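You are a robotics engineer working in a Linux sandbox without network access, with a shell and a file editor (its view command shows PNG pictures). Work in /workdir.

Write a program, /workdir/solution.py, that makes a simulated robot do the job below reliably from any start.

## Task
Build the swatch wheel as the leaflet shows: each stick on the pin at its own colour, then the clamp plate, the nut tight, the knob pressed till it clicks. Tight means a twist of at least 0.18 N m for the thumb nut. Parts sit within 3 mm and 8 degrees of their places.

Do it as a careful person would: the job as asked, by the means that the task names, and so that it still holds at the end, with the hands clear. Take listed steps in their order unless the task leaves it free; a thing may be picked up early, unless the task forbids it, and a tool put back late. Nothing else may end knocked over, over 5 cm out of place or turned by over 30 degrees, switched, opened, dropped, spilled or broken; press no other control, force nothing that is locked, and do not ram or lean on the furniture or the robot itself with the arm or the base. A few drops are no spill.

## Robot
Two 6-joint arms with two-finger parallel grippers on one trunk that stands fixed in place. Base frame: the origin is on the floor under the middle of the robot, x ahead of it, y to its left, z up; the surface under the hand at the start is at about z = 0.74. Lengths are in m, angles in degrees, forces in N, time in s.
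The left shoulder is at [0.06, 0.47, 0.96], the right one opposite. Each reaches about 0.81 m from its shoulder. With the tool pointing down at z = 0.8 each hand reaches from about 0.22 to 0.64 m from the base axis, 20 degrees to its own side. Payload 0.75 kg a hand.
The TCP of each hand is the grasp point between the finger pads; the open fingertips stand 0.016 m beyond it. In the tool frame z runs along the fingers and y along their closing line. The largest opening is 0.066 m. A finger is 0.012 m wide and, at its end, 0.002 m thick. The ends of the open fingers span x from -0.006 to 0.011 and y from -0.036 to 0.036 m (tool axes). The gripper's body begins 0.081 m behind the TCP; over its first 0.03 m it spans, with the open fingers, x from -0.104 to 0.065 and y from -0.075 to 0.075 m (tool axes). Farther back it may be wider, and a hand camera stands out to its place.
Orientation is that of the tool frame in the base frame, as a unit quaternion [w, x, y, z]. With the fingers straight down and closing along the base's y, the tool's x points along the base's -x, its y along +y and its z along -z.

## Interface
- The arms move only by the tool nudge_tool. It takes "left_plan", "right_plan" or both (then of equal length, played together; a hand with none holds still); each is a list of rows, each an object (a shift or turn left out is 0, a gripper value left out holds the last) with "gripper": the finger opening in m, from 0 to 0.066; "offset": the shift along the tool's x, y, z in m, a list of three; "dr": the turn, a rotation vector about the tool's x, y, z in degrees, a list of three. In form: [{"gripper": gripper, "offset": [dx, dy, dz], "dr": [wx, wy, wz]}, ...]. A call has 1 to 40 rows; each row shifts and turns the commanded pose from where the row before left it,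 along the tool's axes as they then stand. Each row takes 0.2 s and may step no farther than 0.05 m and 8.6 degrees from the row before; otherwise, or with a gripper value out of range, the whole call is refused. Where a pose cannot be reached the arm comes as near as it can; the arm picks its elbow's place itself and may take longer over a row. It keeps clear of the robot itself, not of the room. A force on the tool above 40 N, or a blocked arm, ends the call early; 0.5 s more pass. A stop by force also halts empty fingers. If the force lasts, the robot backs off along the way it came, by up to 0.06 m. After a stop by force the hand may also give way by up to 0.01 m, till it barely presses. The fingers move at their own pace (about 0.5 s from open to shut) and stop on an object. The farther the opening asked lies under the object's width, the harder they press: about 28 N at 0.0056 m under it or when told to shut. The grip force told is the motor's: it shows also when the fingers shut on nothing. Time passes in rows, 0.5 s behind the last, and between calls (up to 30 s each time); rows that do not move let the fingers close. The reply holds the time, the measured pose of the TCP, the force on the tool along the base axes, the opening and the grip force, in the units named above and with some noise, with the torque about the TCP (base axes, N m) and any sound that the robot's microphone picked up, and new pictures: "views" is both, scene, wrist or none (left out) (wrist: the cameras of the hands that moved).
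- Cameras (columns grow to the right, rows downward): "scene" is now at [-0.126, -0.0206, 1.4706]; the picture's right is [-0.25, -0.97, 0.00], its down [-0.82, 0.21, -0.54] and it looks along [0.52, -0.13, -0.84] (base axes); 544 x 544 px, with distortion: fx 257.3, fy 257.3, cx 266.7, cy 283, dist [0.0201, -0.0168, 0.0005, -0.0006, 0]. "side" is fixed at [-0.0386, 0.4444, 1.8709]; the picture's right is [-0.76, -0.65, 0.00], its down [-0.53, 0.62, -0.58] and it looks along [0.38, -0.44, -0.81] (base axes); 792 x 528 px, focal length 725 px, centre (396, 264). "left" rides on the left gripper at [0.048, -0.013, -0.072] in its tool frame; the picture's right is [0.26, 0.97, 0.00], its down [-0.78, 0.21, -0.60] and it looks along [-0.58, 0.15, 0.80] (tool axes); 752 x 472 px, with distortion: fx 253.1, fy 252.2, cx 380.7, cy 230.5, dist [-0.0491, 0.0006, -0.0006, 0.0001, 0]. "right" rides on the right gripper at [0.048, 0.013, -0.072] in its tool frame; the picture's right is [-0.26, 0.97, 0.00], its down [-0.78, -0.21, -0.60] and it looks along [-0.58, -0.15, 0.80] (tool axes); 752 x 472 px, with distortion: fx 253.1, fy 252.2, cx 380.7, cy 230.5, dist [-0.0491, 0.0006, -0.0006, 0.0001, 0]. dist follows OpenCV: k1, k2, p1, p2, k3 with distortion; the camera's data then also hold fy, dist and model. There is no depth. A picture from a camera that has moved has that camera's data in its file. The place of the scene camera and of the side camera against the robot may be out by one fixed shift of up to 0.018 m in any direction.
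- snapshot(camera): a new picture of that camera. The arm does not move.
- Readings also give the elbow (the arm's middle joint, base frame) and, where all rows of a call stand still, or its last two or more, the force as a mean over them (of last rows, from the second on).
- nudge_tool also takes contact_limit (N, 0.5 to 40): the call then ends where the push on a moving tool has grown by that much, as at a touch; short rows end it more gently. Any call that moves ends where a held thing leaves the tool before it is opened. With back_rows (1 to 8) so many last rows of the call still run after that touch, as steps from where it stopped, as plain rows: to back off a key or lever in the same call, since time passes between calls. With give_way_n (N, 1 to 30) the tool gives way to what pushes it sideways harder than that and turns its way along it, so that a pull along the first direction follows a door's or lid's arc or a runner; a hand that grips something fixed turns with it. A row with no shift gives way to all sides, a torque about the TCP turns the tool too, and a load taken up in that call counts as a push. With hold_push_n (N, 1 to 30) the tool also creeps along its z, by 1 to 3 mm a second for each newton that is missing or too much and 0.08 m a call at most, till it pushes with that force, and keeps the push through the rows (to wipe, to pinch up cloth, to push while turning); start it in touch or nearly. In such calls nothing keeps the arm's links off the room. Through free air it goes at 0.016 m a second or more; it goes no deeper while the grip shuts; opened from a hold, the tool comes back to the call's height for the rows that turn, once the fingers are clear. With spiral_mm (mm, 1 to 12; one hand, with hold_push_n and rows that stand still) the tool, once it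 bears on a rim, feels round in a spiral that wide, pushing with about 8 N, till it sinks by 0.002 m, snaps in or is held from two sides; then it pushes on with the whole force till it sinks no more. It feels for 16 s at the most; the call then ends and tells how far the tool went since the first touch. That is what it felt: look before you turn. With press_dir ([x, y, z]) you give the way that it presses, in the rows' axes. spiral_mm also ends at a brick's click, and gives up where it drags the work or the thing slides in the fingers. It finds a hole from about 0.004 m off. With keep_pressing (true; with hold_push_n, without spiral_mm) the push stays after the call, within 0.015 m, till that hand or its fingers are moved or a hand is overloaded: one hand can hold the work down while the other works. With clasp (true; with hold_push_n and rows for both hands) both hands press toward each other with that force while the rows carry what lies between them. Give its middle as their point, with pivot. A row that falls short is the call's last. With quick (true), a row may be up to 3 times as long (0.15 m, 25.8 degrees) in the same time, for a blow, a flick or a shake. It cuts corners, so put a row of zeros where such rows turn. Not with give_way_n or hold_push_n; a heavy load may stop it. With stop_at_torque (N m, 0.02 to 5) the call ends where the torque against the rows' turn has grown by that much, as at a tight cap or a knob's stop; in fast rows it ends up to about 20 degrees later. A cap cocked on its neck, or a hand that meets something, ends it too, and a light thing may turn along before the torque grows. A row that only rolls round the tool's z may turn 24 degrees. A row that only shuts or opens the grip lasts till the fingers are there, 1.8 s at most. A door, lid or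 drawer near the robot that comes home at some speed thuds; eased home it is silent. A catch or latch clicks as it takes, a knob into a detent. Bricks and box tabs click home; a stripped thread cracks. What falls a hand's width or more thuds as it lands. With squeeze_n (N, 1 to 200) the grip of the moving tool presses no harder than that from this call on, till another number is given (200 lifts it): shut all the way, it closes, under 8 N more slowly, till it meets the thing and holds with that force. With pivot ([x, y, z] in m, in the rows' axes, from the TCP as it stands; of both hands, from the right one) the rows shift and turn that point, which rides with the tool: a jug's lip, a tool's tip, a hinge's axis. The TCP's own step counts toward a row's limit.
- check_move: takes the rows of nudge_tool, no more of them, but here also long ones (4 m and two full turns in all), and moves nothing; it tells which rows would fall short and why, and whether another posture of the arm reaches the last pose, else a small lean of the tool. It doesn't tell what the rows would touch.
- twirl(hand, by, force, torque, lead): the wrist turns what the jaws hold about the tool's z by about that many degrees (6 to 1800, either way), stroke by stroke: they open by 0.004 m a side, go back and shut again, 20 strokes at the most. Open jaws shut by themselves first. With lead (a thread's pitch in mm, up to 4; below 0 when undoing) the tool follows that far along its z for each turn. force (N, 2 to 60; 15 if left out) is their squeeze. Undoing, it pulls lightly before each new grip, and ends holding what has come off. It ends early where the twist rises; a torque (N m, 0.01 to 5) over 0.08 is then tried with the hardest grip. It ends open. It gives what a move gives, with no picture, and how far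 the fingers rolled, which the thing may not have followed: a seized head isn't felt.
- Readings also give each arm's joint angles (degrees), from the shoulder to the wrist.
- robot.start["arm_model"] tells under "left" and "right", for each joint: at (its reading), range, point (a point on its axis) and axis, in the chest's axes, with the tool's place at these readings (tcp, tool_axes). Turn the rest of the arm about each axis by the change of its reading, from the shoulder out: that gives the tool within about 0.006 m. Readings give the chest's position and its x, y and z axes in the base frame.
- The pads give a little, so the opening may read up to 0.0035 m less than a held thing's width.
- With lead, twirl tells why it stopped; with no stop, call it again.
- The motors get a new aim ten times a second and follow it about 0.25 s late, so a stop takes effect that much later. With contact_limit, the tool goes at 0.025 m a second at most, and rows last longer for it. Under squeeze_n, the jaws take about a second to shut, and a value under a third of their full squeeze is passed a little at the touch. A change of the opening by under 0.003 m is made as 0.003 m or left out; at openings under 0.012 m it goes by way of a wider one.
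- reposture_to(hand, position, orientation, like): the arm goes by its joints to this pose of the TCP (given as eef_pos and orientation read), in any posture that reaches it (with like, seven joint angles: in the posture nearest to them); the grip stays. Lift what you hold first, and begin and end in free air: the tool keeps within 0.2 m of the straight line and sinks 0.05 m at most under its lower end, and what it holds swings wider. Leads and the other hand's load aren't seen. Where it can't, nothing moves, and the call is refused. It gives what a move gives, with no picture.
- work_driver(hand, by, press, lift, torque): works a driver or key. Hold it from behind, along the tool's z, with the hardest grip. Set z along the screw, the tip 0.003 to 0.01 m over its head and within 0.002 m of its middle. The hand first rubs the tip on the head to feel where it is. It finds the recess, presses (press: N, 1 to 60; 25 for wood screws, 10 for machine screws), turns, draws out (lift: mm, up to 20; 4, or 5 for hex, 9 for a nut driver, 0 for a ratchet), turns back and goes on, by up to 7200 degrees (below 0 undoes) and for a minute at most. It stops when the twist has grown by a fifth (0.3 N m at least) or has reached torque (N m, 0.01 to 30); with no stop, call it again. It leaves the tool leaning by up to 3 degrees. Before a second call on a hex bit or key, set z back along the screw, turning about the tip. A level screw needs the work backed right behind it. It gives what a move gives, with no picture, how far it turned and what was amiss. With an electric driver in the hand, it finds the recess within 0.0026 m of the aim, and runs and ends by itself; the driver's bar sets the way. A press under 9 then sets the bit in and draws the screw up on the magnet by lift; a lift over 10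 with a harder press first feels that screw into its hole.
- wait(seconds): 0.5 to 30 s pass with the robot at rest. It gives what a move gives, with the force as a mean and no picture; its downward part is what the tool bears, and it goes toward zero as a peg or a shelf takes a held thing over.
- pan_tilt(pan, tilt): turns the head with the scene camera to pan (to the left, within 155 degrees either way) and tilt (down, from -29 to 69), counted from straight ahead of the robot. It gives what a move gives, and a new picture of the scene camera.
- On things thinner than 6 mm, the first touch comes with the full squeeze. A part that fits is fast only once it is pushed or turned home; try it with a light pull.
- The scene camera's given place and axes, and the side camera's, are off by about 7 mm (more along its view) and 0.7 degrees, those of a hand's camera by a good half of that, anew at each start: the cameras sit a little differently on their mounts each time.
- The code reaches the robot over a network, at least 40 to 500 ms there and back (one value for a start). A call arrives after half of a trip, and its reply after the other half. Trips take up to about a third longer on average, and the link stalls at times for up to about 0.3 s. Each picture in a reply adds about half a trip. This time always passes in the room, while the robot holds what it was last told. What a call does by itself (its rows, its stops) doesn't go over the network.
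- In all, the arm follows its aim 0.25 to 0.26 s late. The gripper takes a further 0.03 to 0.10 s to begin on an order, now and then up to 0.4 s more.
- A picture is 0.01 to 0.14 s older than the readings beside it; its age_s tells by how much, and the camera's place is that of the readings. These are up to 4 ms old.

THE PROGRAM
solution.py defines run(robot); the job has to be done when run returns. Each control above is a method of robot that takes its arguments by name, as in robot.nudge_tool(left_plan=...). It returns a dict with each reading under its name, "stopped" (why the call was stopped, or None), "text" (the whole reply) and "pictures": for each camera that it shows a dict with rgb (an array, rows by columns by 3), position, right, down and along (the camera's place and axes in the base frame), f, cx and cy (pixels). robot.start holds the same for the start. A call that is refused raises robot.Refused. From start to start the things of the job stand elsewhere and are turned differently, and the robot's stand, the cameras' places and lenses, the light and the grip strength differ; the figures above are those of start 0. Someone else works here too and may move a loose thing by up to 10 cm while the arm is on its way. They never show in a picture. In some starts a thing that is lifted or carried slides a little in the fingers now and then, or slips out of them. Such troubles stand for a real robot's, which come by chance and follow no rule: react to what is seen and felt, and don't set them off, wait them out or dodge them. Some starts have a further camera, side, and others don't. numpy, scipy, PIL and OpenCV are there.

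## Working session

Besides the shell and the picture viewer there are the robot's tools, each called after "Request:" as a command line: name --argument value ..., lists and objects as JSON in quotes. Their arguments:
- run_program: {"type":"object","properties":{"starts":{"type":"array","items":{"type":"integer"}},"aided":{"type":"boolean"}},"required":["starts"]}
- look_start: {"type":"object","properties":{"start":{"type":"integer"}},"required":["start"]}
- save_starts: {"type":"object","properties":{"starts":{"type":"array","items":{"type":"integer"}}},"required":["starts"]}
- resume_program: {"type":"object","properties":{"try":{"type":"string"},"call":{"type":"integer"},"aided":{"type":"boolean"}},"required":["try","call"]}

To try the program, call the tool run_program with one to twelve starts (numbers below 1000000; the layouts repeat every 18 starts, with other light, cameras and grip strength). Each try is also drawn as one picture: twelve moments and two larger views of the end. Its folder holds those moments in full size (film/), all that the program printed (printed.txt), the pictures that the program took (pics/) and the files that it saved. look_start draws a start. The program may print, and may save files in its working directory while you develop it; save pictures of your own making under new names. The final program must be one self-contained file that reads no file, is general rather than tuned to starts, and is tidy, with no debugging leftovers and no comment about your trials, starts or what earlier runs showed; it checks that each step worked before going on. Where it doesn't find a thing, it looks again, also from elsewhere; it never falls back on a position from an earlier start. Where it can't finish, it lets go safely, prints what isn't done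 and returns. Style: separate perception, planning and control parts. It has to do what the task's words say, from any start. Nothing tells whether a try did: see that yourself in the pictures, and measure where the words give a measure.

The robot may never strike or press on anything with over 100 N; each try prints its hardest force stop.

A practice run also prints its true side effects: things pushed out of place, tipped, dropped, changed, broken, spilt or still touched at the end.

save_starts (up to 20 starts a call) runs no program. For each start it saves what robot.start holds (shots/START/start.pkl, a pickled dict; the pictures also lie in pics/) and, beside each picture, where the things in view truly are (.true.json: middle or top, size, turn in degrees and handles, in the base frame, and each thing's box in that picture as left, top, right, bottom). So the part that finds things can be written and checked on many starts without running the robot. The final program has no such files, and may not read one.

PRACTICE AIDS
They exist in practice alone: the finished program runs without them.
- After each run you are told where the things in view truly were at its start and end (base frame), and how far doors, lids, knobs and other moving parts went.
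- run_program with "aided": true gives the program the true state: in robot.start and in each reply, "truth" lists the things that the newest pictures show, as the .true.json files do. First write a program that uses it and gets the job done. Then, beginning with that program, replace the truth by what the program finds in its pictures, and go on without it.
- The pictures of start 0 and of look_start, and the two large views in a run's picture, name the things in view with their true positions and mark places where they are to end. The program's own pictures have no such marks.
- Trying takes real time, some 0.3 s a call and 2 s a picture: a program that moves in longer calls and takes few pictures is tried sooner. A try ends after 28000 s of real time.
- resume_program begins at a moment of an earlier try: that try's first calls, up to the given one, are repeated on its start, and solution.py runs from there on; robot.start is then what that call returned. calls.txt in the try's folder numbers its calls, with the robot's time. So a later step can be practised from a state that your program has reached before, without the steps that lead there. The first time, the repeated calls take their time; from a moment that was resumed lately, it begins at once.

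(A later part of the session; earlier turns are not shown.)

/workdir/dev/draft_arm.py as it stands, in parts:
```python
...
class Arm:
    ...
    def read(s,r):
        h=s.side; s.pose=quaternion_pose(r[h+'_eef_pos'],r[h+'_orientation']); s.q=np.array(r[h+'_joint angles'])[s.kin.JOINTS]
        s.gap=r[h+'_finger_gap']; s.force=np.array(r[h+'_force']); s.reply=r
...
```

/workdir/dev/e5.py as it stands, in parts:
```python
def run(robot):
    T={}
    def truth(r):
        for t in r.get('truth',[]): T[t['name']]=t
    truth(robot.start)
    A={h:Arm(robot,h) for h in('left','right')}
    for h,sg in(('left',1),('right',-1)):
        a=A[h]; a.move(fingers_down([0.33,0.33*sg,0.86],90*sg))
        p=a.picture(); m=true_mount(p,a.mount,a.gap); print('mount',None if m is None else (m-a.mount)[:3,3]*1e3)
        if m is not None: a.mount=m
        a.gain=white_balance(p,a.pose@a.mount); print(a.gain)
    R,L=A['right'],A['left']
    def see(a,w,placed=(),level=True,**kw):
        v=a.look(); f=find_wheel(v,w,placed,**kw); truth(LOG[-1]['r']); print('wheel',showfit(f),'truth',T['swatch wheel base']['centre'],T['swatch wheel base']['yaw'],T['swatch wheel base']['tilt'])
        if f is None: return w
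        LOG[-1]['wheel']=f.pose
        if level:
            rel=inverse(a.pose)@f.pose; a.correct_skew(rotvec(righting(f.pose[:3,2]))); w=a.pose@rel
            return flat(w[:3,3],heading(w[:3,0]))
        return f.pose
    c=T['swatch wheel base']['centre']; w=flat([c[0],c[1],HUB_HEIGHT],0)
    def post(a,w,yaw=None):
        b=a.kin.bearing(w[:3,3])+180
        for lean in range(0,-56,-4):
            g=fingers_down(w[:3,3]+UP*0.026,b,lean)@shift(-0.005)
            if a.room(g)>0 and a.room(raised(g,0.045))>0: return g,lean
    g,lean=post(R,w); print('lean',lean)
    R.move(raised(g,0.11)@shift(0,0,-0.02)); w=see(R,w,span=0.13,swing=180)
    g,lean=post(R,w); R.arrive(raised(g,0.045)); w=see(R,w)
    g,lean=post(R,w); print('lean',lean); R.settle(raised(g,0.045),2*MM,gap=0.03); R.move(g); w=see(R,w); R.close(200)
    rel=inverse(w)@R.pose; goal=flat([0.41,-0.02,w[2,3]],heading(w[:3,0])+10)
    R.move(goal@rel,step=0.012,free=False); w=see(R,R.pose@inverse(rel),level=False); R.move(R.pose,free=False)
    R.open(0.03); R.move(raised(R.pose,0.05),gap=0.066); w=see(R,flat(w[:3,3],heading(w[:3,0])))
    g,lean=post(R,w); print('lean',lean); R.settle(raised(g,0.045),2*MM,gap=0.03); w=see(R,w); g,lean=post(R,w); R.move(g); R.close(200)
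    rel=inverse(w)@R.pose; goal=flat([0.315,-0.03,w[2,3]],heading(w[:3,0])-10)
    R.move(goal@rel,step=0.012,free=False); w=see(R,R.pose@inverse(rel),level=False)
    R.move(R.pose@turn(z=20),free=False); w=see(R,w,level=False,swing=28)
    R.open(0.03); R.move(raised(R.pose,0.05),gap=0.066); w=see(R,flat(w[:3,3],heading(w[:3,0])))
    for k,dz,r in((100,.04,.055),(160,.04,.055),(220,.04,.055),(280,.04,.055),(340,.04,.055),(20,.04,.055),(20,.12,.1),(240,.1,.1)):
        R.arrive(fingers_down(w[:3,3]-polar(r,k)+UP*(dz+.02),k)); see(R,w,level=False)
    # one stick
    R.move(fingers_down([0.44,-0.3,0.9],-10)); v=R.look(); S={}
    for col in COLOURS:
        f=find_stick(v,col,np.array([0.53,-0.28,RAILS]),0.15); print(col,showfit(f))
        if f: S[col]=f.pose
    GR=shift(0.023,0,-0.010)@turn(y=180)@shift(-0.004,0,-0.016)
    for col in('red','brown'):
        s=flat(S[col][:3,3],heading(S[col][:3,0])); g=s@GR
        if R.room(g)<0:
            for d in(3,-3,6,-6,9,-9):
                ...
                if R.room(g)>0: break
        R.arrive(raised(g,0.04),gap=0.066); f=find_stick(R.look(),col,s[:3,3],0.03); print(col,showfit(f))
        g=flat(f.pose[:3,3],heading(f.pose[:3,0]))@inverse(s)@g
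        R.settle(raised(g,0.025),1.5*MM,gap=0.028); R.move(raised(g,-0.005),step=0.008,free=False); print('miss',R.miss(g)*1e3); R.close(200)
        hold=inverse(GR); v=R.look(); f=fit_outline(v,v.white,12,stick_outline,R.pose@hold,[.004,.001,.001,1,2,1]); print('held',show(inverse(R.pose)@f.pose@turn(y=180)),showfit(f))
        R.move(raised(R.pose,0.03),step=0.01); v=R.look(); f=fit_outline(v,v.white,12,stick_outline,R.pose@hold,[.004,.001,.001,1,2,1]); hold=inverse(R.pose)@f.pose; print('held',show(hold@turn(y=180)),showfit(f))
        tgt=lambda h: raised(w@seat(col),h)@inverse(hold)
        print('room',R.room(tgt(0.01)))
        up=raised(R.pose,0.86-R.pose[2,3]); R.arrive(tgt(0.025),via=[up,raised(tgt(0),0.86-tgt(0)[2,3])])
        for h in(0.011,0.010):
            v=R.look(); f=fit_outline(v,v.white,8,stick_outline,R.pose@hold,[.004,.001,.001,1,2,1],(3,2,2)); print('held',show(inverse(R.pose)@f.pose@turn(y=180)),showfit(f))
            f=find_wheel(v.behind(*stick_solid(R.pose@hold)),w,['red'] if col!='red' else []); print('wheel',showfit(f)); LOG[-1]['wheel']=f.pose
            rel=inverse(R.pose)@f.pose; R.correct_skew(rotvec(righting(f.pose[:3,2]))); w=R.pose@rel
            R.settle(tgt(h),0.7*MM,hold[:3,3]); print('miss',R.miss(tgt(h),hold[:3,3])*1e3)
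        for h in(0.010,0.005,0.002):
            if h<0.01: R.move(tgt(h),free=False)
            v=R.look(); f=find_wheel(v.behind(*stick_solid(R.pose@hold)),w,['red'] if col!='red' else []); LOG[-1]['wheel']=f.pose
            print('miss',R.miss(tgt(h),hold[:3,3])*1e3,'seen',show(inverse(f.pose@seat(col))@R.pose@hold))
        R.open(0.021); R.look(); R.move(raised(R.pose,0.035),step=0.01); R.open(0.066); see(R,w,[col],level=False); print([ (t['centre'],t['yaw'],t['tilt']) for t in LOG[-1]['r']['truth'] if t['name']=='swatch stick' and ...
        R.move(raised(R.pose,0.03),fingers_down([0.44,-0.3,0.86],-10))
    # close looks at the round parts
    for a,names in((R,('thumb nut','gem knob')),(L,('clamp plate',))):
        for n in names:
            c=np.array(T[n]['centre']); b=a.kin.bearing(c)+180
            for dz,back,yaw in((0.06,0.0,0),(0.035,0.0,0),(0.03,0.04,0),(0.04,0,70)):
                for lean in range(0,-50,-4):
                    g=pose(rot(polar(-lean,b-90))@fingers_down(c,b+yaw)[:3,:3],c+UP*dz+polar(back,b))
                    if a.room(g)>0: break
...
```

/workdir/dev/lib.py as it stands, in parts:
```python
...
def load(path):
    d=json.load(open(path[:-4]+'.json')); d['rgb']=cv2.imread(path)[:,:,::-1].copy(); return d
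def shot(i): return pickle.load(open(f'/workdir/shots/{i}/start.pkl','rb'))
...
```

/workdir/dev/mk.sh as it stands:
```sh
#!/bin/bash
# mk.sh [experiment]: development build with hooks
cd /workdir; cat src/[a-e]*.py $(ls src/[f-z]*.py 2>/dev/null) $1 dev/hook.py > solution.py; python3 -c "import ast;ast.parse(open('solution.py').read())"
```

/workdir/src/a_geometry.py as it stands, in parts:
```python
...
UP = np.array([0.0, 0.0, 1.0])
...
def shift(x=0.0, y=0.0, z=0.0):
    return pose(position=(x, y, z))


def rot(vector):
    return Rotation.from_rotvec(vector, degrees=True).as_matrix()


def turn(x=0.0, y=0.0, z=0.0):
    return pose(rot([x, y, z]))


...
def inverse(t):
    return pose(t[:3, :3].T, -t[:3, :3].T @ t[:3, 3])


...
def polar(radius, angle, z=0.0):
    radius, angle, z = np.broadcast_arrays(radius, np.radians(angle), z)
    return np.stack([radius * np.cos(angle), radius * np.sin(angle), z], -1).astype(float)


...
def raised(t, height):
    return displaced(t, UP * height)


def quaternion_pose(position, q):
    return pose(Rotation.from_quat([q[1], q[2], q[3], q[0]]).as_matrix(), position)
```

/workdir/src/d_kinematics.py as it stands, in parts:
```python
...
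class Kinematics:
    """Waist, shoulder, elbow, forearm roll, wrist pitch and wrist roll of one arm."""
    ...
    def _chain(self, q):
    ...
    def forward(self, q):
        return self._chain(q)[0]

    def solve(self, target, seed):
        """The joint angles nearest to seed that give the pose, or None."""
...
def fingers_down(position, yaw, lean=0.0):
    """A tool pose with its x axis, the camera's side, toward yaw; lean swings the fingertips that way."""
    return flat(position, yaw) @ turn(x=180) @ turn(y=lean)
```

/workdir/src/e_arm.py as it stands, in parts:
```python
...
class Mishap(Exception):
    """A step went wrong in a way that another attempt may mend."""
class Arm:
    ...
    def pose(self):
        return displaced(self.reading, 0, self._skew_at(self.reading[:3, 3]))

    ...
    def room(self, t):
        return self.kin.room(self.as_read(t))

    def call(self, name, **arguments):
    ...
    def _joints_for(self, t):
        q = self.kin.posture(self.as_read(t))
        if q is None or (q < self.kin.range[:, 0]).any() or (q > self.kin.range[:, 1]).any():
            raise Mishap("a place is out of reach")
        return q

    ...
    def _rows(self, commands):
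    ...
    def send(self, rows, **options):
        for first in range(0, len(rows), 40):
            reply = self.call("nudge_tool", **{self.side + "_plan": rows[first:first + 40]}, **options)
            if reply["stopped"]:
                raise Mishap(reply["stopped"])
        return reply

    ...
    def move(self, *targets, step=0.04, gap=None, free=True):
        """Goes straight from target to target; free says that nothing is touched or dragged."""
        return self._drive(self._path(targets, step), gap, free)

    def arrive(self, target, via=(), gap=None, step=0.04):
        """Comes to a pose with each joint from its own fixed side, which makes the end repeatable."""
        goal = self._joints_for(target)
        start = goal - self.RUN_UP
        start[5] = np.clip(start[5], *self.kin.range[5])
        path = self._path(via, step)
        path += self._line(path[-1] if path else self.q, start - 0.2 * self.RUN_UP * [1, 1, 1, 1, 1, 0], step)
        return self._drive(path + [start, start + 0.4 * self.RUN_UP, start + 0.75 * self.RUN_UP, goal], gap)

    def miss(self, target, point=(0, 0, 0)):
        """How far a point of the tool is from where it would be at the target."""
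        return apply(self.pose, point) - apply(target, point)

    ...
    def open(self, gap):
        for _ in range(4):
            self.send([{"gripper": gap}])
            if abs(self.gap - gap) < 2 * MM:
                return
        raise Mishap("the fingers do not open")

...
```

```bash
cd /workdir && python3 - <<'EOF'
s=open('src/e_arm.py').read()
s=s.replace('''    def arrive(self''','''    def relax(self):
        """Takes the strain off the joints, where the tool stands."""
        self.send(self._rows([self.kin.forward(self.q + self.trail.mean(0))]))

    def swing(self, target):
        """Goes by the joints through free air; this also makes the commanded pose known exactly."""
        q = self._joints_for(target)
        command = self.kin.forward(q + self.trail[(q > self.q).astype(int), np.arange(6)])
        x, y, z, w = Rotation.from_matrix(command[:3, :3]).as_quat()
        reply = self.call("reposture_to", hand=self.side, position=command[:3, 3].tolist(), orientation=[w, x, y, z],
                          like=np.insert(q, 2, 0.0).tolist())
        if reply["stopped"]:
            raise Mishap(reply["stopped"])
        self.aim = command

    def arrive(self''')
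open('src/e_arm.py','w').write(s)
s=open('dev/e5.py').read()
s=s.replace("a.move(fingers_down([0.33,0.33*sg,0.86],90*sg))","a.swing(fingers_down([0.33,0.33*sg,0.86],90*sg)); a.swing(a.pose)")
s=s.replace("w[:3,3]+UP*0.026","w[:3,3]+UP*0.020")
s=s.replace("R.move(raised(g,0.11)@shift(0,0,-0.02))","R.swing(raised(g,0.11)@shift(0,0,-0.05))")
s=s.replace("R.move(goal@rel,step=0.012,free=False); w=see(R,R.pose@inverse(rel),level=False); R.move(R.pose,free=False)","R.move(raised(R.pose,-0.015),raised(goal@rel,-0.03),step=0.012,free=False); w=see(R,R.pose@inverse(rel),level=False); R.relax()")
s=s.replace("R.move(goal@rel,step=0.012,free=False); w=see(R,R.pose@inverse(rel),level=False)\n    R.move(R.pose@turn(z=20),free=False); w=see(R,w,level=False,swing=28)","R.move(raised(R.pose,-0.01),raised(goal@rel,-0.02),step=0.012,free=False); w=see(R,R.pose@inverse(rel),level=False); R.relax()")
s=s.replace("((100,.04,.055),(160,.04,.055),(220,.04,.055),(280,.04,.055),(340,.04,.055),(20,.04,.055),(20,.12,.1),(240,.1,.1))","((100,.08,.055),(220,.08,.055),(20,.08,.055))")
s=s.replace("R.arrive(fingers_down(w[:3,3]-polar(r,k)+UP*(dz+.02),k)); see(R,w,level=False)","g=fingers_down(w[:3,3]-polar(r,k)+UP*(dz+.02),k); R.swing(g); print(R.miss(g)*1e3); R.arrive(g); print(R.miss(g)*1e3); R.arrive(g); print(R.miss(g)*1e3)")
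s=s.replace("R.move(fingers_down([0.44,-0.3,0.9],-10)); v","R.swing(fingers_down([0.47,-0.3,0.9],-10)); v")
s=s.replace("R.arrive(tgt(0.025),via=[up,raised(tgt(0),0.86-tgt(0)[2,3])])","R.move(up); R.swing(raised(tgt(0),0.86-tgt(0)[2,3])); R.arrive(tgt(0.025))")
s=s.replace("R.move(raised(R.pose,0.03),fingers_down([0.44,-0.3,0.86],-10))","R.move(raised(R.pose,0.03)); R.swing(fingers_down([0.47,-0.3,0.86],-10))")
s=s.replace("if a.room(g)>0 and a.room(raised(g,0.045))>0: return","if a.room(g)>5 and a.room(raised(g,0.045))>5: return")
open('dev/e5.py','w').write(s)
EOF
dev/mk.sh dev/e5.py
```

```text
(no output)
```

Request:
run_program --starts '[4]' --aided true

```text
start 4: the program crashed; ended at 152 s after 108 calls; force stops 0; side effects: none; picture: runs/009_start4/film.png
truly, at the start (base frame, m): swatch wheel base middle [0.57, -0.015, 0.784], turned -88.0 degrees; swatch stick middle [0.508, -0.256, 0.759], turned -179.0 degrees; swatch stick middle [0.496, 0.295, 0.759], turned 180.0 degrees; swatch stick middle [0.507, -0.186, 0.759], turned -179.0 degrees; swatch stick middle [0.496, 0.225, 0.759], turned 180.0 degrees; swatch stick middle [0.509, -0.326, 0.759], turned -179.0 degrees; swatch stick middle [0.496, 0.33, 0.759], turned 180.0 degrees; swatch stick middle [0.507, -0.221, 0.759], turned -179.0 degrees; swatch stick middle [0.496, 0.19, 0.759], turned 180.0 degrees; swatch stick middle [0.508, -0.291, 0.759], turned -179.0 degrees; swatch stick middle [0.496, 0.26, 0.759], turned 180.0 degrees; clamp plate middle [0.627, 0.232, 0.756], turned 88.0 degrees; thumb nut middle [0.62, -0.188, 0.752], turned -152.0 degrees; gem knob middle [0.576, -0.41, 0.752], turned -26.0 degrees; left swatch board middle [0.545, 0.26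, 0.748], turned -90.0 degrees; right swatch board middle [0.557, -0.256, 0.748], turned -89.0 degrees
truly, at the end (base frame, m): swatch wheel base middle [0.342, -0.029, 0.784], turned -90.0 degrees; swatch stick middle [0.454, -0.028, 0.766], turned 1.0 degrees; swatch stick middle [0.496, 0.295, 0.759], turned 180.0 degrees; swatch stick middle [0.51, -0.194, 0.759], turned -179.0 degrees; swatch stick middle [0.496, 0.225, 0.759], turned 180.0 degrees; swatch stick middle [0.516, -0.335, 0.759], turned -177.0 degrees; swatch stick middle [0.496, 0.33, 0.759], turned 180.0 degrees; swatch stick middle [0.512, -0.229, 0.759], turned -177.0 degrees; swatch stick middle [0.496, 0.19, 0.759], turned 180.0 degrees; swatch stick middle [0.363, 0.038, 0.786], turned 73.0 degrees; swatch stick middle [0.496, 0.26, 0.759], turned 180.0 degrees; clamp plate middle [0.627, 0.232, 0.756], turned 88.0 degrees; thumb nut middle [0.624, -0.193, 0.752], turned -150.0 degrees; gem knob middle [0.576, -0.41, 0.752], turned -26.0 degrees; right swatch board middle [0.562, -0.263, 0.748], turned -88.0 degrees; left swatch board middle [0.545, 0.26, 0.748], turned -90.0 degrees
9 0.6]
wheel [341.6 -28.5 783.5] tilt(-0.1 -0.1) yaw 0.3 s0.89 n109 d[0.1 0.1 0.1 0.2 0.2 0.1]
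  [96 141] r 7 [359.9  26.9 799.6] e [ 0.1 -0.4 -0.1  0.2 -0.3  0.2] q [ 59  59  44   1  77 -13] F [1.9, 3.0, 3.3] g 8.8 33
miss [0.3528 0.2892 0.2285]
  [97] picture
miss [0.3528 0.2892 0.2285] seen [ 0.5 -0.2 10.1] tilt(-0.0 -0.1) yaw 0.0
  [98 142] r 3 [360.2  27.  795.8] e [ 0.2 -0.4  0.1 -0.5 -0.4  0.2] q [ 59  59  44   1  76 -13] F [2.1, 2.5, 2.7] g 8.8 33
  [99] picture
miss [0.6622 0.396  1.3864] seen [ 0.7 -0.6  6.5] tilt(-0.0 -0.1) yaw 0.1
  [100 143] r 2 [360.2  26.6 794.1] e [ 0.1 -0.2  0.  -0.4 -0.5  0.2] q [ 59  59  45   0  76 -13] F [-1.6, -0.7, 6.5] g 8.8 33
  [101] picture
miss [ 0.6689 -0.0134  2.7168] seen [ 0.5 -0.5  4.8] tilt(-0.0 -0.0) yaw 0.1
  [102 145] r 1 [360.4  26.9 794.1] e [ 0.2 -0.3  0.2 -0.5 -0.5  0.3] q [ 59  59  45   1  76 -13] F [3.9, 7.1, 0.2] g 20.8 0
  [103] picture
  [104 147] r 6 [360.1  26.5 825.8] e [ 0.  -3.  -0.7  0.   0.1  0.2] q [ 59  57  42   0  81 -13] F [-0.6, -1.9, -5.8] g 20.8 0
  [105 148] r 1 [360.3  26.9 828.8] e [ 0.  -2.8 -0.5 -0.  -0.1  0.2] q [ 59  57  42   0  81 -13] F [-0.9, -1.7, -4.6] g 65.9 0
  [106] picture
wheel [341.9 -28.8 783.6] tilt(0.2 -0.0) yaw 0.3 s0.93 n147 d[0.1 0.1 0.2 0.2 0.3 0.1] truth [0.342, -0.029, 0.784] -90.0 0
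[([0.363, 0.038, 0.786], 73.0, 0)]
  [107 149] r 2 [360.   26.2 859.1] e [ 0.  -2.8 -0.9  0.   0.   0.2] q [ 59  55  39   0  86 -13] F [-1.2, -0.7, -4.8] g 65.9 0
  [108 152] r reposture_to [ 472.1 -298.7  865.2] e [ 36.6  27.8 -55.5  -0.7  24.9 135.2] q [  22   25   94    1   61 -148] F [11.0, 5.0, -1.2] g 65.9 0
Traceback (most recent call last):
  File "solution.py", line 869, in run
    try: _run(robot)
         ~~~~^^^^^^^
  File "solution.py", line 845, in run
    a.move(g,gap=0.066); a.look()
    ~~~~~~^^^^^^^^^^^^^
  File "solution.py", line 710, in move
    return self._drive(self._path(targets, step), gap, free)
                       ~~~~~~~~~~^^^^^^^^^^^^^^^
  File "solution.py", line 705, in _path
    path += self._line(path[-1], self._joints_for(target), step)
                                 ~~~~~~~~~~~~~~~~^^^^^^^^
  File "solution.py", line 642, in _joints_for
    raise Mishap("a place is out of reach")
<run_path>.Mishap: a place is out of reach
```

```bash
cd /workdir && grep -v picture runs/009_start4/printed.txt | sed 's/ F \[[^]]*\]//; s/reposture_to/RP/' | head -112 | cut -c1-150; ls runs/009_start4/pics/*.png | xargs -n1 basename | tr '\n' ' '
```

```text
  [1 2] l RP [327.8 332.  858.6] e [ 25.2  17.3 -55.7   0.3  38.8 115.4] q [ 27   3 128   0  49 -63] g 65.9 0
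  [2 3] l RP [323.8 332.9 856.8] e [-0.3 -1.5 -0.5 -0.1 -0.3 -0.2] q [ 28   3 129   0  49 -63] g 65.9 0
mount [ 3.5123 -1.056  -7.0399]
[0.8713 0.8684 0.8557]
  [4 6] r RP [ 327.5 -330.4  858.4] e [ 22.5   2.4 -49.7  -0.3  47.8 112.4] q [ 27   3 128   0  49 -63] g 65.9 0
  [5 7] r RP [ 325.  -332.4  854.5] e [-0.2 -2.  -0.5  0.4  0.3 -0.4] q [ 27   4 129   0  48 -63] g 65.9 0
mount [-0.105   1.2163 -0.7749]
[0.906  0.92   0.9097]
lean -32
  [7 10] r RP [551.2 -29.8 946.6] e [-14.1 -42.5  83.7  -0.5  -9.9 -62.4] q [42 46 45  0 58  0] g 65.9 0
wheel [569.8 -13.9 783.3] tilt(0.2 0.2) yaw 2.3 s0.96 n176 d[0.3 0.2 0.4 0.4 0.3 0.2] truth [0.57, -0.015, 0.784] -88.0 0
  [9 13] r 9 [569.7 -12.1 834. ] e [ 0.1 -0.8  0.1  0.4 -0.5  0.1] q [42 60 40  0 50  0] g 65.9 0
wheel [570.9 -14.6 784.2] tilt(-0.1 -0.1) yaw 2.2 s0.91 n215 d[0.1 0.1 0.1 0.1 0.1 0.1] truth [0.57, -0.015, 0.784] -88.0 0
lean -32
  [11 15] r 8 [571.5 -13.5 839.6] e [ 0.1 -0.9 -0.4  0.4 -0.1  0. ] q [42 59 41  0 49  0] g 30.1 0
  [12 17] r 7 [572.1 -11.2 845.3] e [ 0.1 -1.2 -0.  -0.1 -0.3  0.2] q [42 59 40  1 49  0] g 30.1 0
  [13 19] r 7 [573.8 -12.5 846.2] e [ 0.  -1.7  0.4  0.4 -0.5 -0.1] q [42 59 40  0 50  0] g 30.1 0
  [14 21] r 7 [573.9 -12.6 846.4] e [ 0.1 -2.   0.4  0.1 -0.5  0.3] q [42 59 40  0 50  0] g 30.1 0
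  [15 23] r 7 [573.7 -12.3 846.6] e [ 0.1 -2.4  0.7  0.3 -0.7 -0.1] q [42 59 40  0 50  0] g 30.1 0
  [16 24] r 2 [575.4  -8.9 821.4] e [-0.1 -1.   0.8  0.4 -0.9 -0.7] q [42 61 42  0 44  0] g 30.1 0
wheel [570.6 -14.8 783.6] tilt(-0.0 -0.0) yaw 2.2 s0.89 n182 d[0.1 0.1 0.1 0.1 0.1 0.1] truth [0.57, -0.015, 0.784] -88.0 0
  [18 26] r 1 [576.2  -9.3 821.1] e [-0.  -1.   0.7  0.5 -0.5 -0.6] q [42 61 42  0 44  0] g 2.6 33
  [19 30] r 18 [445.  -23.1 818.4] e [2.9 0.4 1.2 0.9 0.2 0.4] q [50 38 89 -3 16  1] g 3.4 32
wheel None truth [0.442, -0.027, 0.789] -73.0 6
  [21 31] r 1 [436.1 -20.5 813.3] e [-0.9 -1.8 -0.2  0.2 -0.7 -0.7] q [50 38 90 -3 16  2] g 3.0 33
  [22 32] r 1 [441.8 -24.6 813.9] e [-0.2 -1.8 -0.3  0.5 -0.3 -0.3] q [50 38 90 -3 16  2] g 30.1 0
  [23 33] r 3 [440.8 -27.3 854.3] e [-0.2 -2.6 -0.5  0.4 -0.1 -0.5] q [50 34 89 -3 23  1] g 65.9 0
wheel [434.8 -27.7 783.5] tilt(-0.1 0.2) yaw 20.7 s0.89 n169 d[0.1 0.1 0.2 0.2 0.1 0.1] truth [0.435, -0.028, 0.784] -69.0 0
lean 0
  [25 36] r 11 [438.5 -21.8 854.6] e [ 0.  -0.7  0.3  0.3 -0.2  0.1] q [50 57 36  0 86  0] g 30.1 0
  [26 38] r 7 [439.5 -23.8 851.8] e [ 0.2 -0.7  0.5  0.4 -0.4  0.1] q [50 58 35  0 87  0] g 30.1 0
  [27 40] r 7 [437.3 -23.8 849.9] e [ 0.1 -0.6  0.4  0.2 -0.5 -0.1] q [50 58 36  0 87  0] g 30.1 0
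wheel [433.9 -26.7 782.9] tilt(0.3 -0.3) yaw 21.1 s0.97 n249 d[0.1 0.1 0.1 0.2 0.2 0. ] truth [0.435, -0.028, 0.784] -69.0 0
  [29 42] r 3 [437.8 -23.3 805.8] e [-0.1 -0.3  0.1  0.  -0.4 -0.1] q [50 60 40  1 80 -1] g 30.1 0
  [30 43] r 1 [437.8 -23.2 805.3] e [-0.1 -0.2 -0.1  0.1 -0.2 -0.1] q [50 60 40  0 80 -1] g 5.1 33
  [31 46] r 12 [348.2 -33.9 800.9] e [ 2.6 -0.9  0.8  2.2  0.1  0.2] q [57 43 75 -2 60 19] g 5.4 33
wheel [350.9 -32.1 784.6] tilt(-1.4 -0.1) yaw -1.8 s0.98 n175 d[0.1 0.1 0.1 0.1 0.2 0. ] truth [0.35, -0.032, 0.786] -92.0 1
  [33 47] r 1 [335.6 -29.2 799.8] e [-1.1 -1.2 -0.7 -1.2 -0.2 -0.1] q [58 43 75 -1 60 19] g 5.1 33
  [34 48] r 1 [346.  -34.9 800.3] e [-0.1 -1.2 -0.6 -0.2 -0.1  0. ] q [57 43 75 -2 60 19] g 30.1 0
  [35 49] r 4 [344.  -36.5 846.3] e [-0.1 -2.4 -1.1 -0.   0.4 -0.4] q [57 38 74 -1 66 18] g 65.9 0
wheel [341.1 -28.7 783.3] tilt(0.1 -0.1) yaw -0.3 s0.98 n285 d[0.1 0.1 0.1 0.2 0.1 0. ] truth [0.341, -0.029, 0.784] -90.0 0
  [37 52] r RP [349.4 -84.6 880.8] e [   4.2    5.3   -7.7   -1.7   -3.5 -114.2] q [ 53  31  80   1  70 132] g 65.9 0
[-1.347  -1.6008 -2.4317]
  [38 54] r 7 [350.5 -82.9 883.5] e [ 0.2 -0.3 -0.   0.  -0.2  0.4] q [ 53  30  80   1  69 132] g 65.9 0
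[-0.247   0.0992  0.2683]
  [39 56] r 7 [351.  -83.6 883.2] e [ 0.1 -0.3 -0.1  0.4 -0.1  0.3] q [ 53  30  80   0  69 133] g 65.9 0
[ 0.253  -0.6008 -0.0317]
  [40 58] r RP [382.    7.2 882.2] e [ -2.7 -23.2  41.7  -0.  -19.  117.4] q [56 53 38  1 88 15] g 65.9 0
[-1.3288  0.6815 -1.0317]
  [41 60] r 7 [382.7   7.5 879.5] e [ 0.  -0.8  0.3  0.3 -0.2  0.1] q [56 54 37  0 89 16] g 65.9 0
[-0.6288  0.9815 -3.7317]
  [42 62] r 7 [381.7   5.2 877.9] e [ 0.1 -0.5 -1.2  0.2  0.6  0.3] q [56 53 39  1 88 15] g 65.9 0
[-1.6288 -1.3185 -5.3317]
  [43 65] r RP [291.2 -48.  884.2] e [ -5.5  23.  -42.8   0.7  19.2 154.7] q [  61   30   81    0   69 -139] g 65.9 0
[ 1.6867 -0.3541  0.9683]
  [44 67] r 7 [289.6 -46.8 887.8] e [ 0.1 -0.1 -0.3  0.1  0.1  0.4] q [  61   29   81    1   69 -139] g 65.9 0
[0.0867 0.8459 4.5683]
  [45 69] r 7 [289.5 -46.6 884.8] e [ 0.  -0.3  0.1  0.2 -0.2  0. ] q [  61   30   81    0   70 -139] g 65.9 0
[-0.0133  1.0459  1.5683]
  [46 70] r RP [ 470.1 -300.1  900.7] e [ 39.1   7.8 -10.2   0.    2.3   9.8] q [  22   22   91    1   67 -148] g 65.9 0
red [ 548.1 -254.7  756.8] tilt(-0.1 0.2) yaw -179.0 s1.00 n70 d[0.2 0.4 1.1 1.4 1.4 0.5]
orange None
yellow [ 548.7 -179.8  750.3] tilt(-0.5 1.3) yaw -179.2 s0.94 n66 d[0.6 2.3 3.3 1.4 1.4 1. ]
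green None
teal [ 548.5 -325.1  754.8] tilt(0.0 0.0) yaw -179.3 s1.00 n38 d[0.3 0.2 3.  1.5 1.5 0.4]
blue None
purple [ 547.7 -219.7  757.2] tilt(-0.1 0.7) yaw -179.0 s0.97 n68 d[0.2 0.6 1.2 1.4 1.4 0.8]
pink None
brown [ 548.4 -290.   756.7] tilt(-0.0 0.0) yaw -179.2 s1.00 n64 d[0.2 0.2 1.2 1.5 1.4 0.3]
black None
  [48 76] r 9 [ 520.4 -256.7  802.6] e [ 0.1  0.1 -0.8  0.3  0.5  0.2] q [  25   42   77    0   61 -157] g 65.9 0
red [ 546.5 -255.5  756.3] tilt(0.4 -0.1) yaw -179.4 s0.96 n67 d[0.2 0.2 1.  1.5 1.  0.2]
  [50 78] r 7 [ 520.7 -256.2  787.6] e [ 0.2 -0.3 -0.1  0.1  0.   0.4] q [  25   43   77    1   60 -156] g 28.0 0
  [51 80] r 5 [ 520.4 -254.6  762.2] e [ 0.   0.3 -0.1 -0.2 -0.3  0.1] q [  25   46   77    0   57 -156] g 27.8 0
miss [ 0.8724  1.2339 -0.1491]
  [52 81] r 1 [ 520.8 -253.3  762.4] e [-0.1  0.3 -0.1 -0.2 -0.1  0.1] q [  25   46   77    0   57 -156] g 8.6 33
held [25.8  0.1  5.4] tilt(-0.1 -0.1) yaw 0.1 [ 546.6 -253.1  757.2] tilt(-0.4 -0.2) yaw -179.4 s0.85 n29 d[0.2 0.1 0.6 1.  1.8 0.6]
  [54 83] r 6 [ 521.6 -253.8  790.7] e [-0.  -2.7 -0.5 -0.   0.   0.1] q [  25   43   76    0   60 -156] g 8.6 33
held [25.9  0.   5.4] tilt(-0.4 -0.1) yaw -0.1 [ 547.5 -253.5  785.5] tilt(0.0 0.1) yaw -179.1 s0.59 n20 d[0.2 0.2 0.7 1.  1.9 0.6]
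room 17.61530716265164
  [56 84] r 3 [ 519.8 -254.8  860.9] e [-0.  -1.9 -1.9 -0.1  0.7  0.2] q [  25   36   74    0   69 -156] g 8.6 33
  [57 88] r RP [398.6 -27.1 861.1] e [-27.3 -13.9  20.3  -0.8 -10.2 152. ] q [52 48 52  1 80 52] g 8.6 33
  [58 90] r 7 [397.8 -31.1 810.6] e [ 0.1 -0.4 -0.3  0.3 -0.3  0.2] q [52 51 56  1 74 52] g 8.6 33
held [25.7 -0.   5.5] tilt(-0.4 -0.2) yaw 0.1 [372.  -31.  805.4] tilt(0.3 0.8) yaw -0.4 s0.88 n30 d[0.2 0.1 0.6 1.  1.8 0.6]
wheel [340.7 -28.3 783.4] tilt(-0.2 -0.2) yaw -0.3 s1.00 n128 d[0.1 0.1 0.1 0.2 0.2 0.1]
  [60 92] r 7 [398.  -27.3 800.5] e [ 0.  -0.4 -0.   0.2 -0.2  0.2] q [52 52 57  1 71 52] g 8.6 33
  [61 94] r 7 [398.4 -29.4 798.9] e [ 0.1 -0.4 -0.3  0.1 -0.1  0.2] q [52 52 57  1 71 52] g 8.6 33
miss [-0.115  -0.5988 -0.8057]
held [25.7 -0.   5.6] tilt(-0.6 -0.1) yaw 0.2 [372.6 -29.2 793.5] tilt(-0.1 0.1) yaw -0.6 s0.85 n29 d[0.2 0.1 0.6 1.  1.8 0.6]
wheel [340.6 -28.3 783.3] tilt(-0.1 0.1) yaw -0.3 s0.99 n129 d[0.1 0.1 0.1 0.1 0.2 0.1]
  [63 96] r 7 [399.2 -28.1 800. ] e [ 0.1 -0.3 -0.2  0.1 -0.   0.2] q [52 52 57  1 71 52] g 8.6 33
  [64 98] r 7 [398.5 -26.8 798.4] e [-0.  -0.7  0.4  0.3 -0.3  0.2] q [52 53 56  1 71 52] g 8.6 33
  [65 100] r 7 [398.8 -28.7 798.8] e [ 0.  -0.8  0.7  0.3 -0.7  0.1] q [52 52 56  1 72 52] g 8.6 33
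miss [ 0.3084 -0.0151  0.2471]
miss [ 0.3084 -0.0151  0.2471] seen [ 0.3  0.2 10. ] tilt(0.2 0.3) yaw -0.1
  [67 102] r 3 [398.1 -29.  793.3] e [-0.  -0.5  0.1  0.4 -0.2 -0.4] q [52 52 57  1 70 52] g 8.6 33
miss [-0.3712 -0.3979 -0.356 ] seen [-0.3 -0.4  4.4] tilt(0.2 -0.1) yaw 0.3
  [69 103] r 3 [402.1 -24.2 796.5] e [-0.1 -0.5 -0.6  0.  -0.3  0.3] q [52 53 56  1 70 52] g 8.6 33
miss [3.6731 4.6132 5.6404] seen [3.3 4.2 7.7] tilt(-0.3 -1.1) yaw -0.6
  [71 105] r 1 [402.2 -24.2 795.4] e [-0.1 -0.5 -0.8  0.1 -0.   0.1] q [52 53 56  1 70 52] g 20.6 0
  [73 107] r 6 [402.7 -23.4 827.5] e [-0.1 -2.8 -0.8 -0.   0.2  0.2] q [52 51 54  1 74 52] g 20.6 0
  [74 108] r 1 [402.7 -23.  830.3] e [-0.1 -2.7 -0.6 -0.1 -0.1  0.2] q [52 51 54  1 75 52] g 65.9 0
wheel [340.8 -28.4 783.4] tilt(-0.1 -0.1) yaw 0.2 s0.98 n161 d[0.1 0.1 0.2 0.2 0.3 0.1] truth [0.342, -0.029, 0.784] -90.0 0
[]
  [76 109] r 2 [403.  -22.  858.2] e [-0.1 -3.  -0.6 -0.2  0.2  0.3] q [52 49 51  1 79 52] g 65.9 0
  [77 113] r RP [ 470.2 -300.3  862.2] e [ 29.6  21.3 -43.7   1.   18.5 200.3] q [  23   25   94    0   60 -148] g 65.9 0
  [78 115] r 8 [ 522.  -290.4  803.6] e [ 0.1 -0.4  0.3  0.2 -0.1  0.1] q [  21   39   81    0   59 -160] g 65.9 0
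brown [ 548.4 -296.6  755.8] tilt(0.4 -0.2) yaw -178.9 s0.99 n69 d[0.2 0.1 1.1 1.5 1.  0.2]
  [80 117] r 7 [ 521.2 -298.5  786.7] e [ 0.2 -0.4  0.1  0.1 -0.2  0.4] q [  20   41   82    0   57 -161] g 28.0 0
  [81 119] r 5 [ 524.2 -296.   762.5] e [ 0.1 -0.  -0.3  0.2 -0.7  0.1] q [  20   44   82    0   54 -161] g 27.8 0
miss [2.7693 1.1026 0.668 ]
  [82 120] r 1 [ 525.6 -295.2  762.3] e [ 0.1 -0.2 -0.1  0.2 -0.5  0.2] q [  20   44   82    0   54 -161] g 8.8 33
000_left.png 000_right.png 000_scene.png 000_side.png 003_left.png 007_right.png 009_right.png 012_right.png 021_right.png 025_right.png 029_right.png 034_right.png 039_right.png 044_right.png 058_right.png 061_right.png 066_right.png 068_right.png 073_right.png 077_right.png 082_right.png 084_right.png 086_right.png 088_right.png 092_right.png 097_right.png 102_right.png 104_right.png 109_right.png 116_right.png 118_right.png 121_right.png 123_right.png 125_right.png 128_right.png 
```

```bash
cd /workdir && cat > dev/u6.py <<'EOF'
from lib import *
run=sys.argv[1]; st=int(run.split('start')[1]); L=pickle.load(open(f'runs/{run}/log.pkl','rb')); s=shot(st%18); h='right'; kin=Kinematics(s,h)
aim=None; R=[]
for l in L:
    if l['side']!=h or l['name']=='snapshot': continue
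    if l['name']=='reposture_to': aim=quaternion_pose(l['kw']['position'],l['kw']['orientation'])
    else:
        for row in l['kw'][h+'_plan']: aim=aim@pose(rot(row.get('dr',[0,0,0])),row.get('offset',[0,0,0]))
    r=l['r']; q=l['q']; J=kin._chain(q)[1]; tau=J.T@np.r_[r.get(h+'_mean force',r[h+'_force']),r[h+'_ft_torque']]
    qa=kin.solve(aim,q); R.append((l['n'],qa-q,tau,q,np.array(r[h+'_joint angles'])[kin.JOINTS]-q))
E=np.array([r[1] for r in R]);T=np.array([r[2] for r in R]);Q=np.array([r[3] for r in R])
for j in range(6):
    A=np.c_[E[:,j],np.ones(len(E))]; c=np.linalg.lstsq(A,T[:,j],rcond=None)[0]; print(j,c,'res deg',np.std(A@c-T[:,j])/abs(c[0]))
for n,e,t,q,dq in R:
    if 36<n<72: print(n,'e',np.round(e[[0,1,2,4]],2),'tau',np.round(t[[0,1,2,4]],2),'q',np.round(q[[1,2,4]],1),'dq',np.round(dq[[1,2,4]],1))
EOF
python3 dev/u6.py 009_start4
```

```text
0 [-2.4412  0.0131] res deg 0.14059957899997996
1 [-1.5791 -2.3415] res deg 1.0940495883031336
2 [-2.8985 -1.1504] res deg 0.6144221456536176
3 [-0.8704  0.0356] res deg 0.2117920813696535
4 [ 0.1789 -0.1665] res deg 7.714948522008203
5 [-0.0572 -0.02  ] res deg 0.8234933943016405
37 e [-0.15 -2.51  0.04 -0.01] tau [-0.06  0.3  -2.76 -2.22] q [30.7 80.2 69.8] dq [-0.1  0.2 -0.1]
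38 e [ 0.19 -0.29 -0.   -0.17] tau [-0.13 -0.62 -0.08  0.19] q [30.4 80.2 69.3] dq [ 0.  -0.   0.1]
39 e [ 0.14 -0.25 -0.11 -0.12] tau [-0.65 -1.62 -1.12  0.04] q [30.4 80.2 69.5] dq [-0.   0.1 -0.1]
40 e [ 0.06 -0.12 -1.41  0.65] tau [-0.04  2.53  4.59  3.77] q [53.4 38.4 88.4] dq [ 0.  -0.1  0. ]
41 e [ 0.03 -0.85  0.32 -0.19] tau [-0.77 -2.08 -1.85 -0.81] q [54.1 37.5 88.8] dq [-0.1  0.2 -0. ]
42 e [ 0.05 -0.46 -1.17  0.59] tau [-0.07 -1.99 -2.41 -1.51] q [53.4 39.2 88. ] dq [-0.1  0.2 -0.1]
43 e [ 0.11 -2.4  -0.12 -0.01] tau [ 0.02 -0.66 -3.98 -2.6 ] q [30.  80.8 69.4] dq [ 0.  -0.   0.1]
44 e [ 0.09 -0.08 -0.25  0.08] tau [ 0.14 -1.37 -1.32 -0.23] q [29.5 80.9 69.3] dq [ 0.  -0.1  0.2]
45 e [ 0.   -0.32  0.12 -0.23] tau [-0.17 -1.72 -1.29 -0.07] q [30.  80.7 69.5] dq [-0.1  0.  -0. ]
46 e [-0.09 -2.09 -0.32  0.28] tau [ 0.39 -0.33 -3.78 -2.39] q [21.8 91.  67. ] dq [-0.  -0.2  0.2]
48 e [ 0.12  0.05 -0.76  0.5 ] tau [-0.31 -1.34 -1.18 -0.22] q [41.5 76.9 61.5] dq [-0. -0.  0.]
50 e [ 0.23 -0.25 -0.11  0.02] tau [-0.24 -1.86 -1.56 -0.31] q [43.3 76.8 60.1] dq [0.  0.  0.1]
51 e [ 0.05  0.27 -0.07 -0.3 ] tau [ 0.05 -5.14 -2.26  0.35] q [45.9 77.2 56.8] dq [-0.  -0.  -0.1]
52 e [-0.06  0.29 -0.06 -0.07] tau [ 0.09 -4.39 -1.65  0.52] q [45.9 77.2 56.5] dq [-0.   0.   0.1]
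54 e [-0.04 -2.73 -0.49  0.01] tau [ 0.09  2.5   1.   -0.37] q [43.1 76.5 60.3] dq [ 0.  0. -0.]
56 e [-0.02 -1.92 -1.86  0.69] tau [-0.    2.78  1.45 -0.24] q [36.3 74.3 69. ] dq [ 0.1 -0.1  0.1]
57 e [ 0.05 -0.43 -0.79  0.09] tau [ 0.   -0.36  0.94  1.26] q [48.3 52.1 79.9] dq [-0. -0.  0.]
58 e [ 0.13 -0.45 -0.32 -0.25] tau [-0.43 -1.45 -1.06 -0.16] q [51.4 56.1 73.6] dq [-0.1  0.2 -0.2]
60 e [ 0.01 -0.4  -0.05 -0.18] tau [-0.13 -2.37 -1.6  -0.23] q [52.1 56.8 71.1] dq [-0.1  0.1 -0. ]
61 e [ 0.13 -0.41 -0.25 -0.13] tau [ 0.25 -1.8  -1.45 -0.36] q [52.1 57.2 71. ] dq [-0.2  0.2 -0.2]
63 e [ 0.14 -0.28 -0.16 -0.05] tau [-0.27 -1.66 -1.21 -0.19] q [52.1 56.9 70.9] dq [-0.1  0.2 -0.1]
64 e [-0.03 -0.65  0.42 -0.28] tau [-0.12 -1.68 -1.08 -0.07] q [52.5 56.4 71.2] dq [-0.1  0.1 -0.1]
65 e [ 0.03 -0.76  0.69 -0.72] tau [-0.38 -1.59 -0.74  0.19] q [52.5 56.4 71.5] dq [-0.1  0.1 -0. ]
67 e [-0.01 -0.51  0.12 -0.23] tau [ 0.14 -1.83 -0.84  0.22] q [52.5 57.5 70.1] dq [ 0.   0.1 -0. ]
69 e [-0.06 -0.48 -0.64 -0.27] tau [0.42 2.01 4.27 3.15] q [52.7 56.4 69.8] dq [-0.  0. -0.]
71 e [-0.08 -0.53 -0.76 -0.02] tau [-0.05 -0.69 -1.58 -1.  ] q [52.8 56.5 69.6] dq [-0.1  0.1 -0.1]
```

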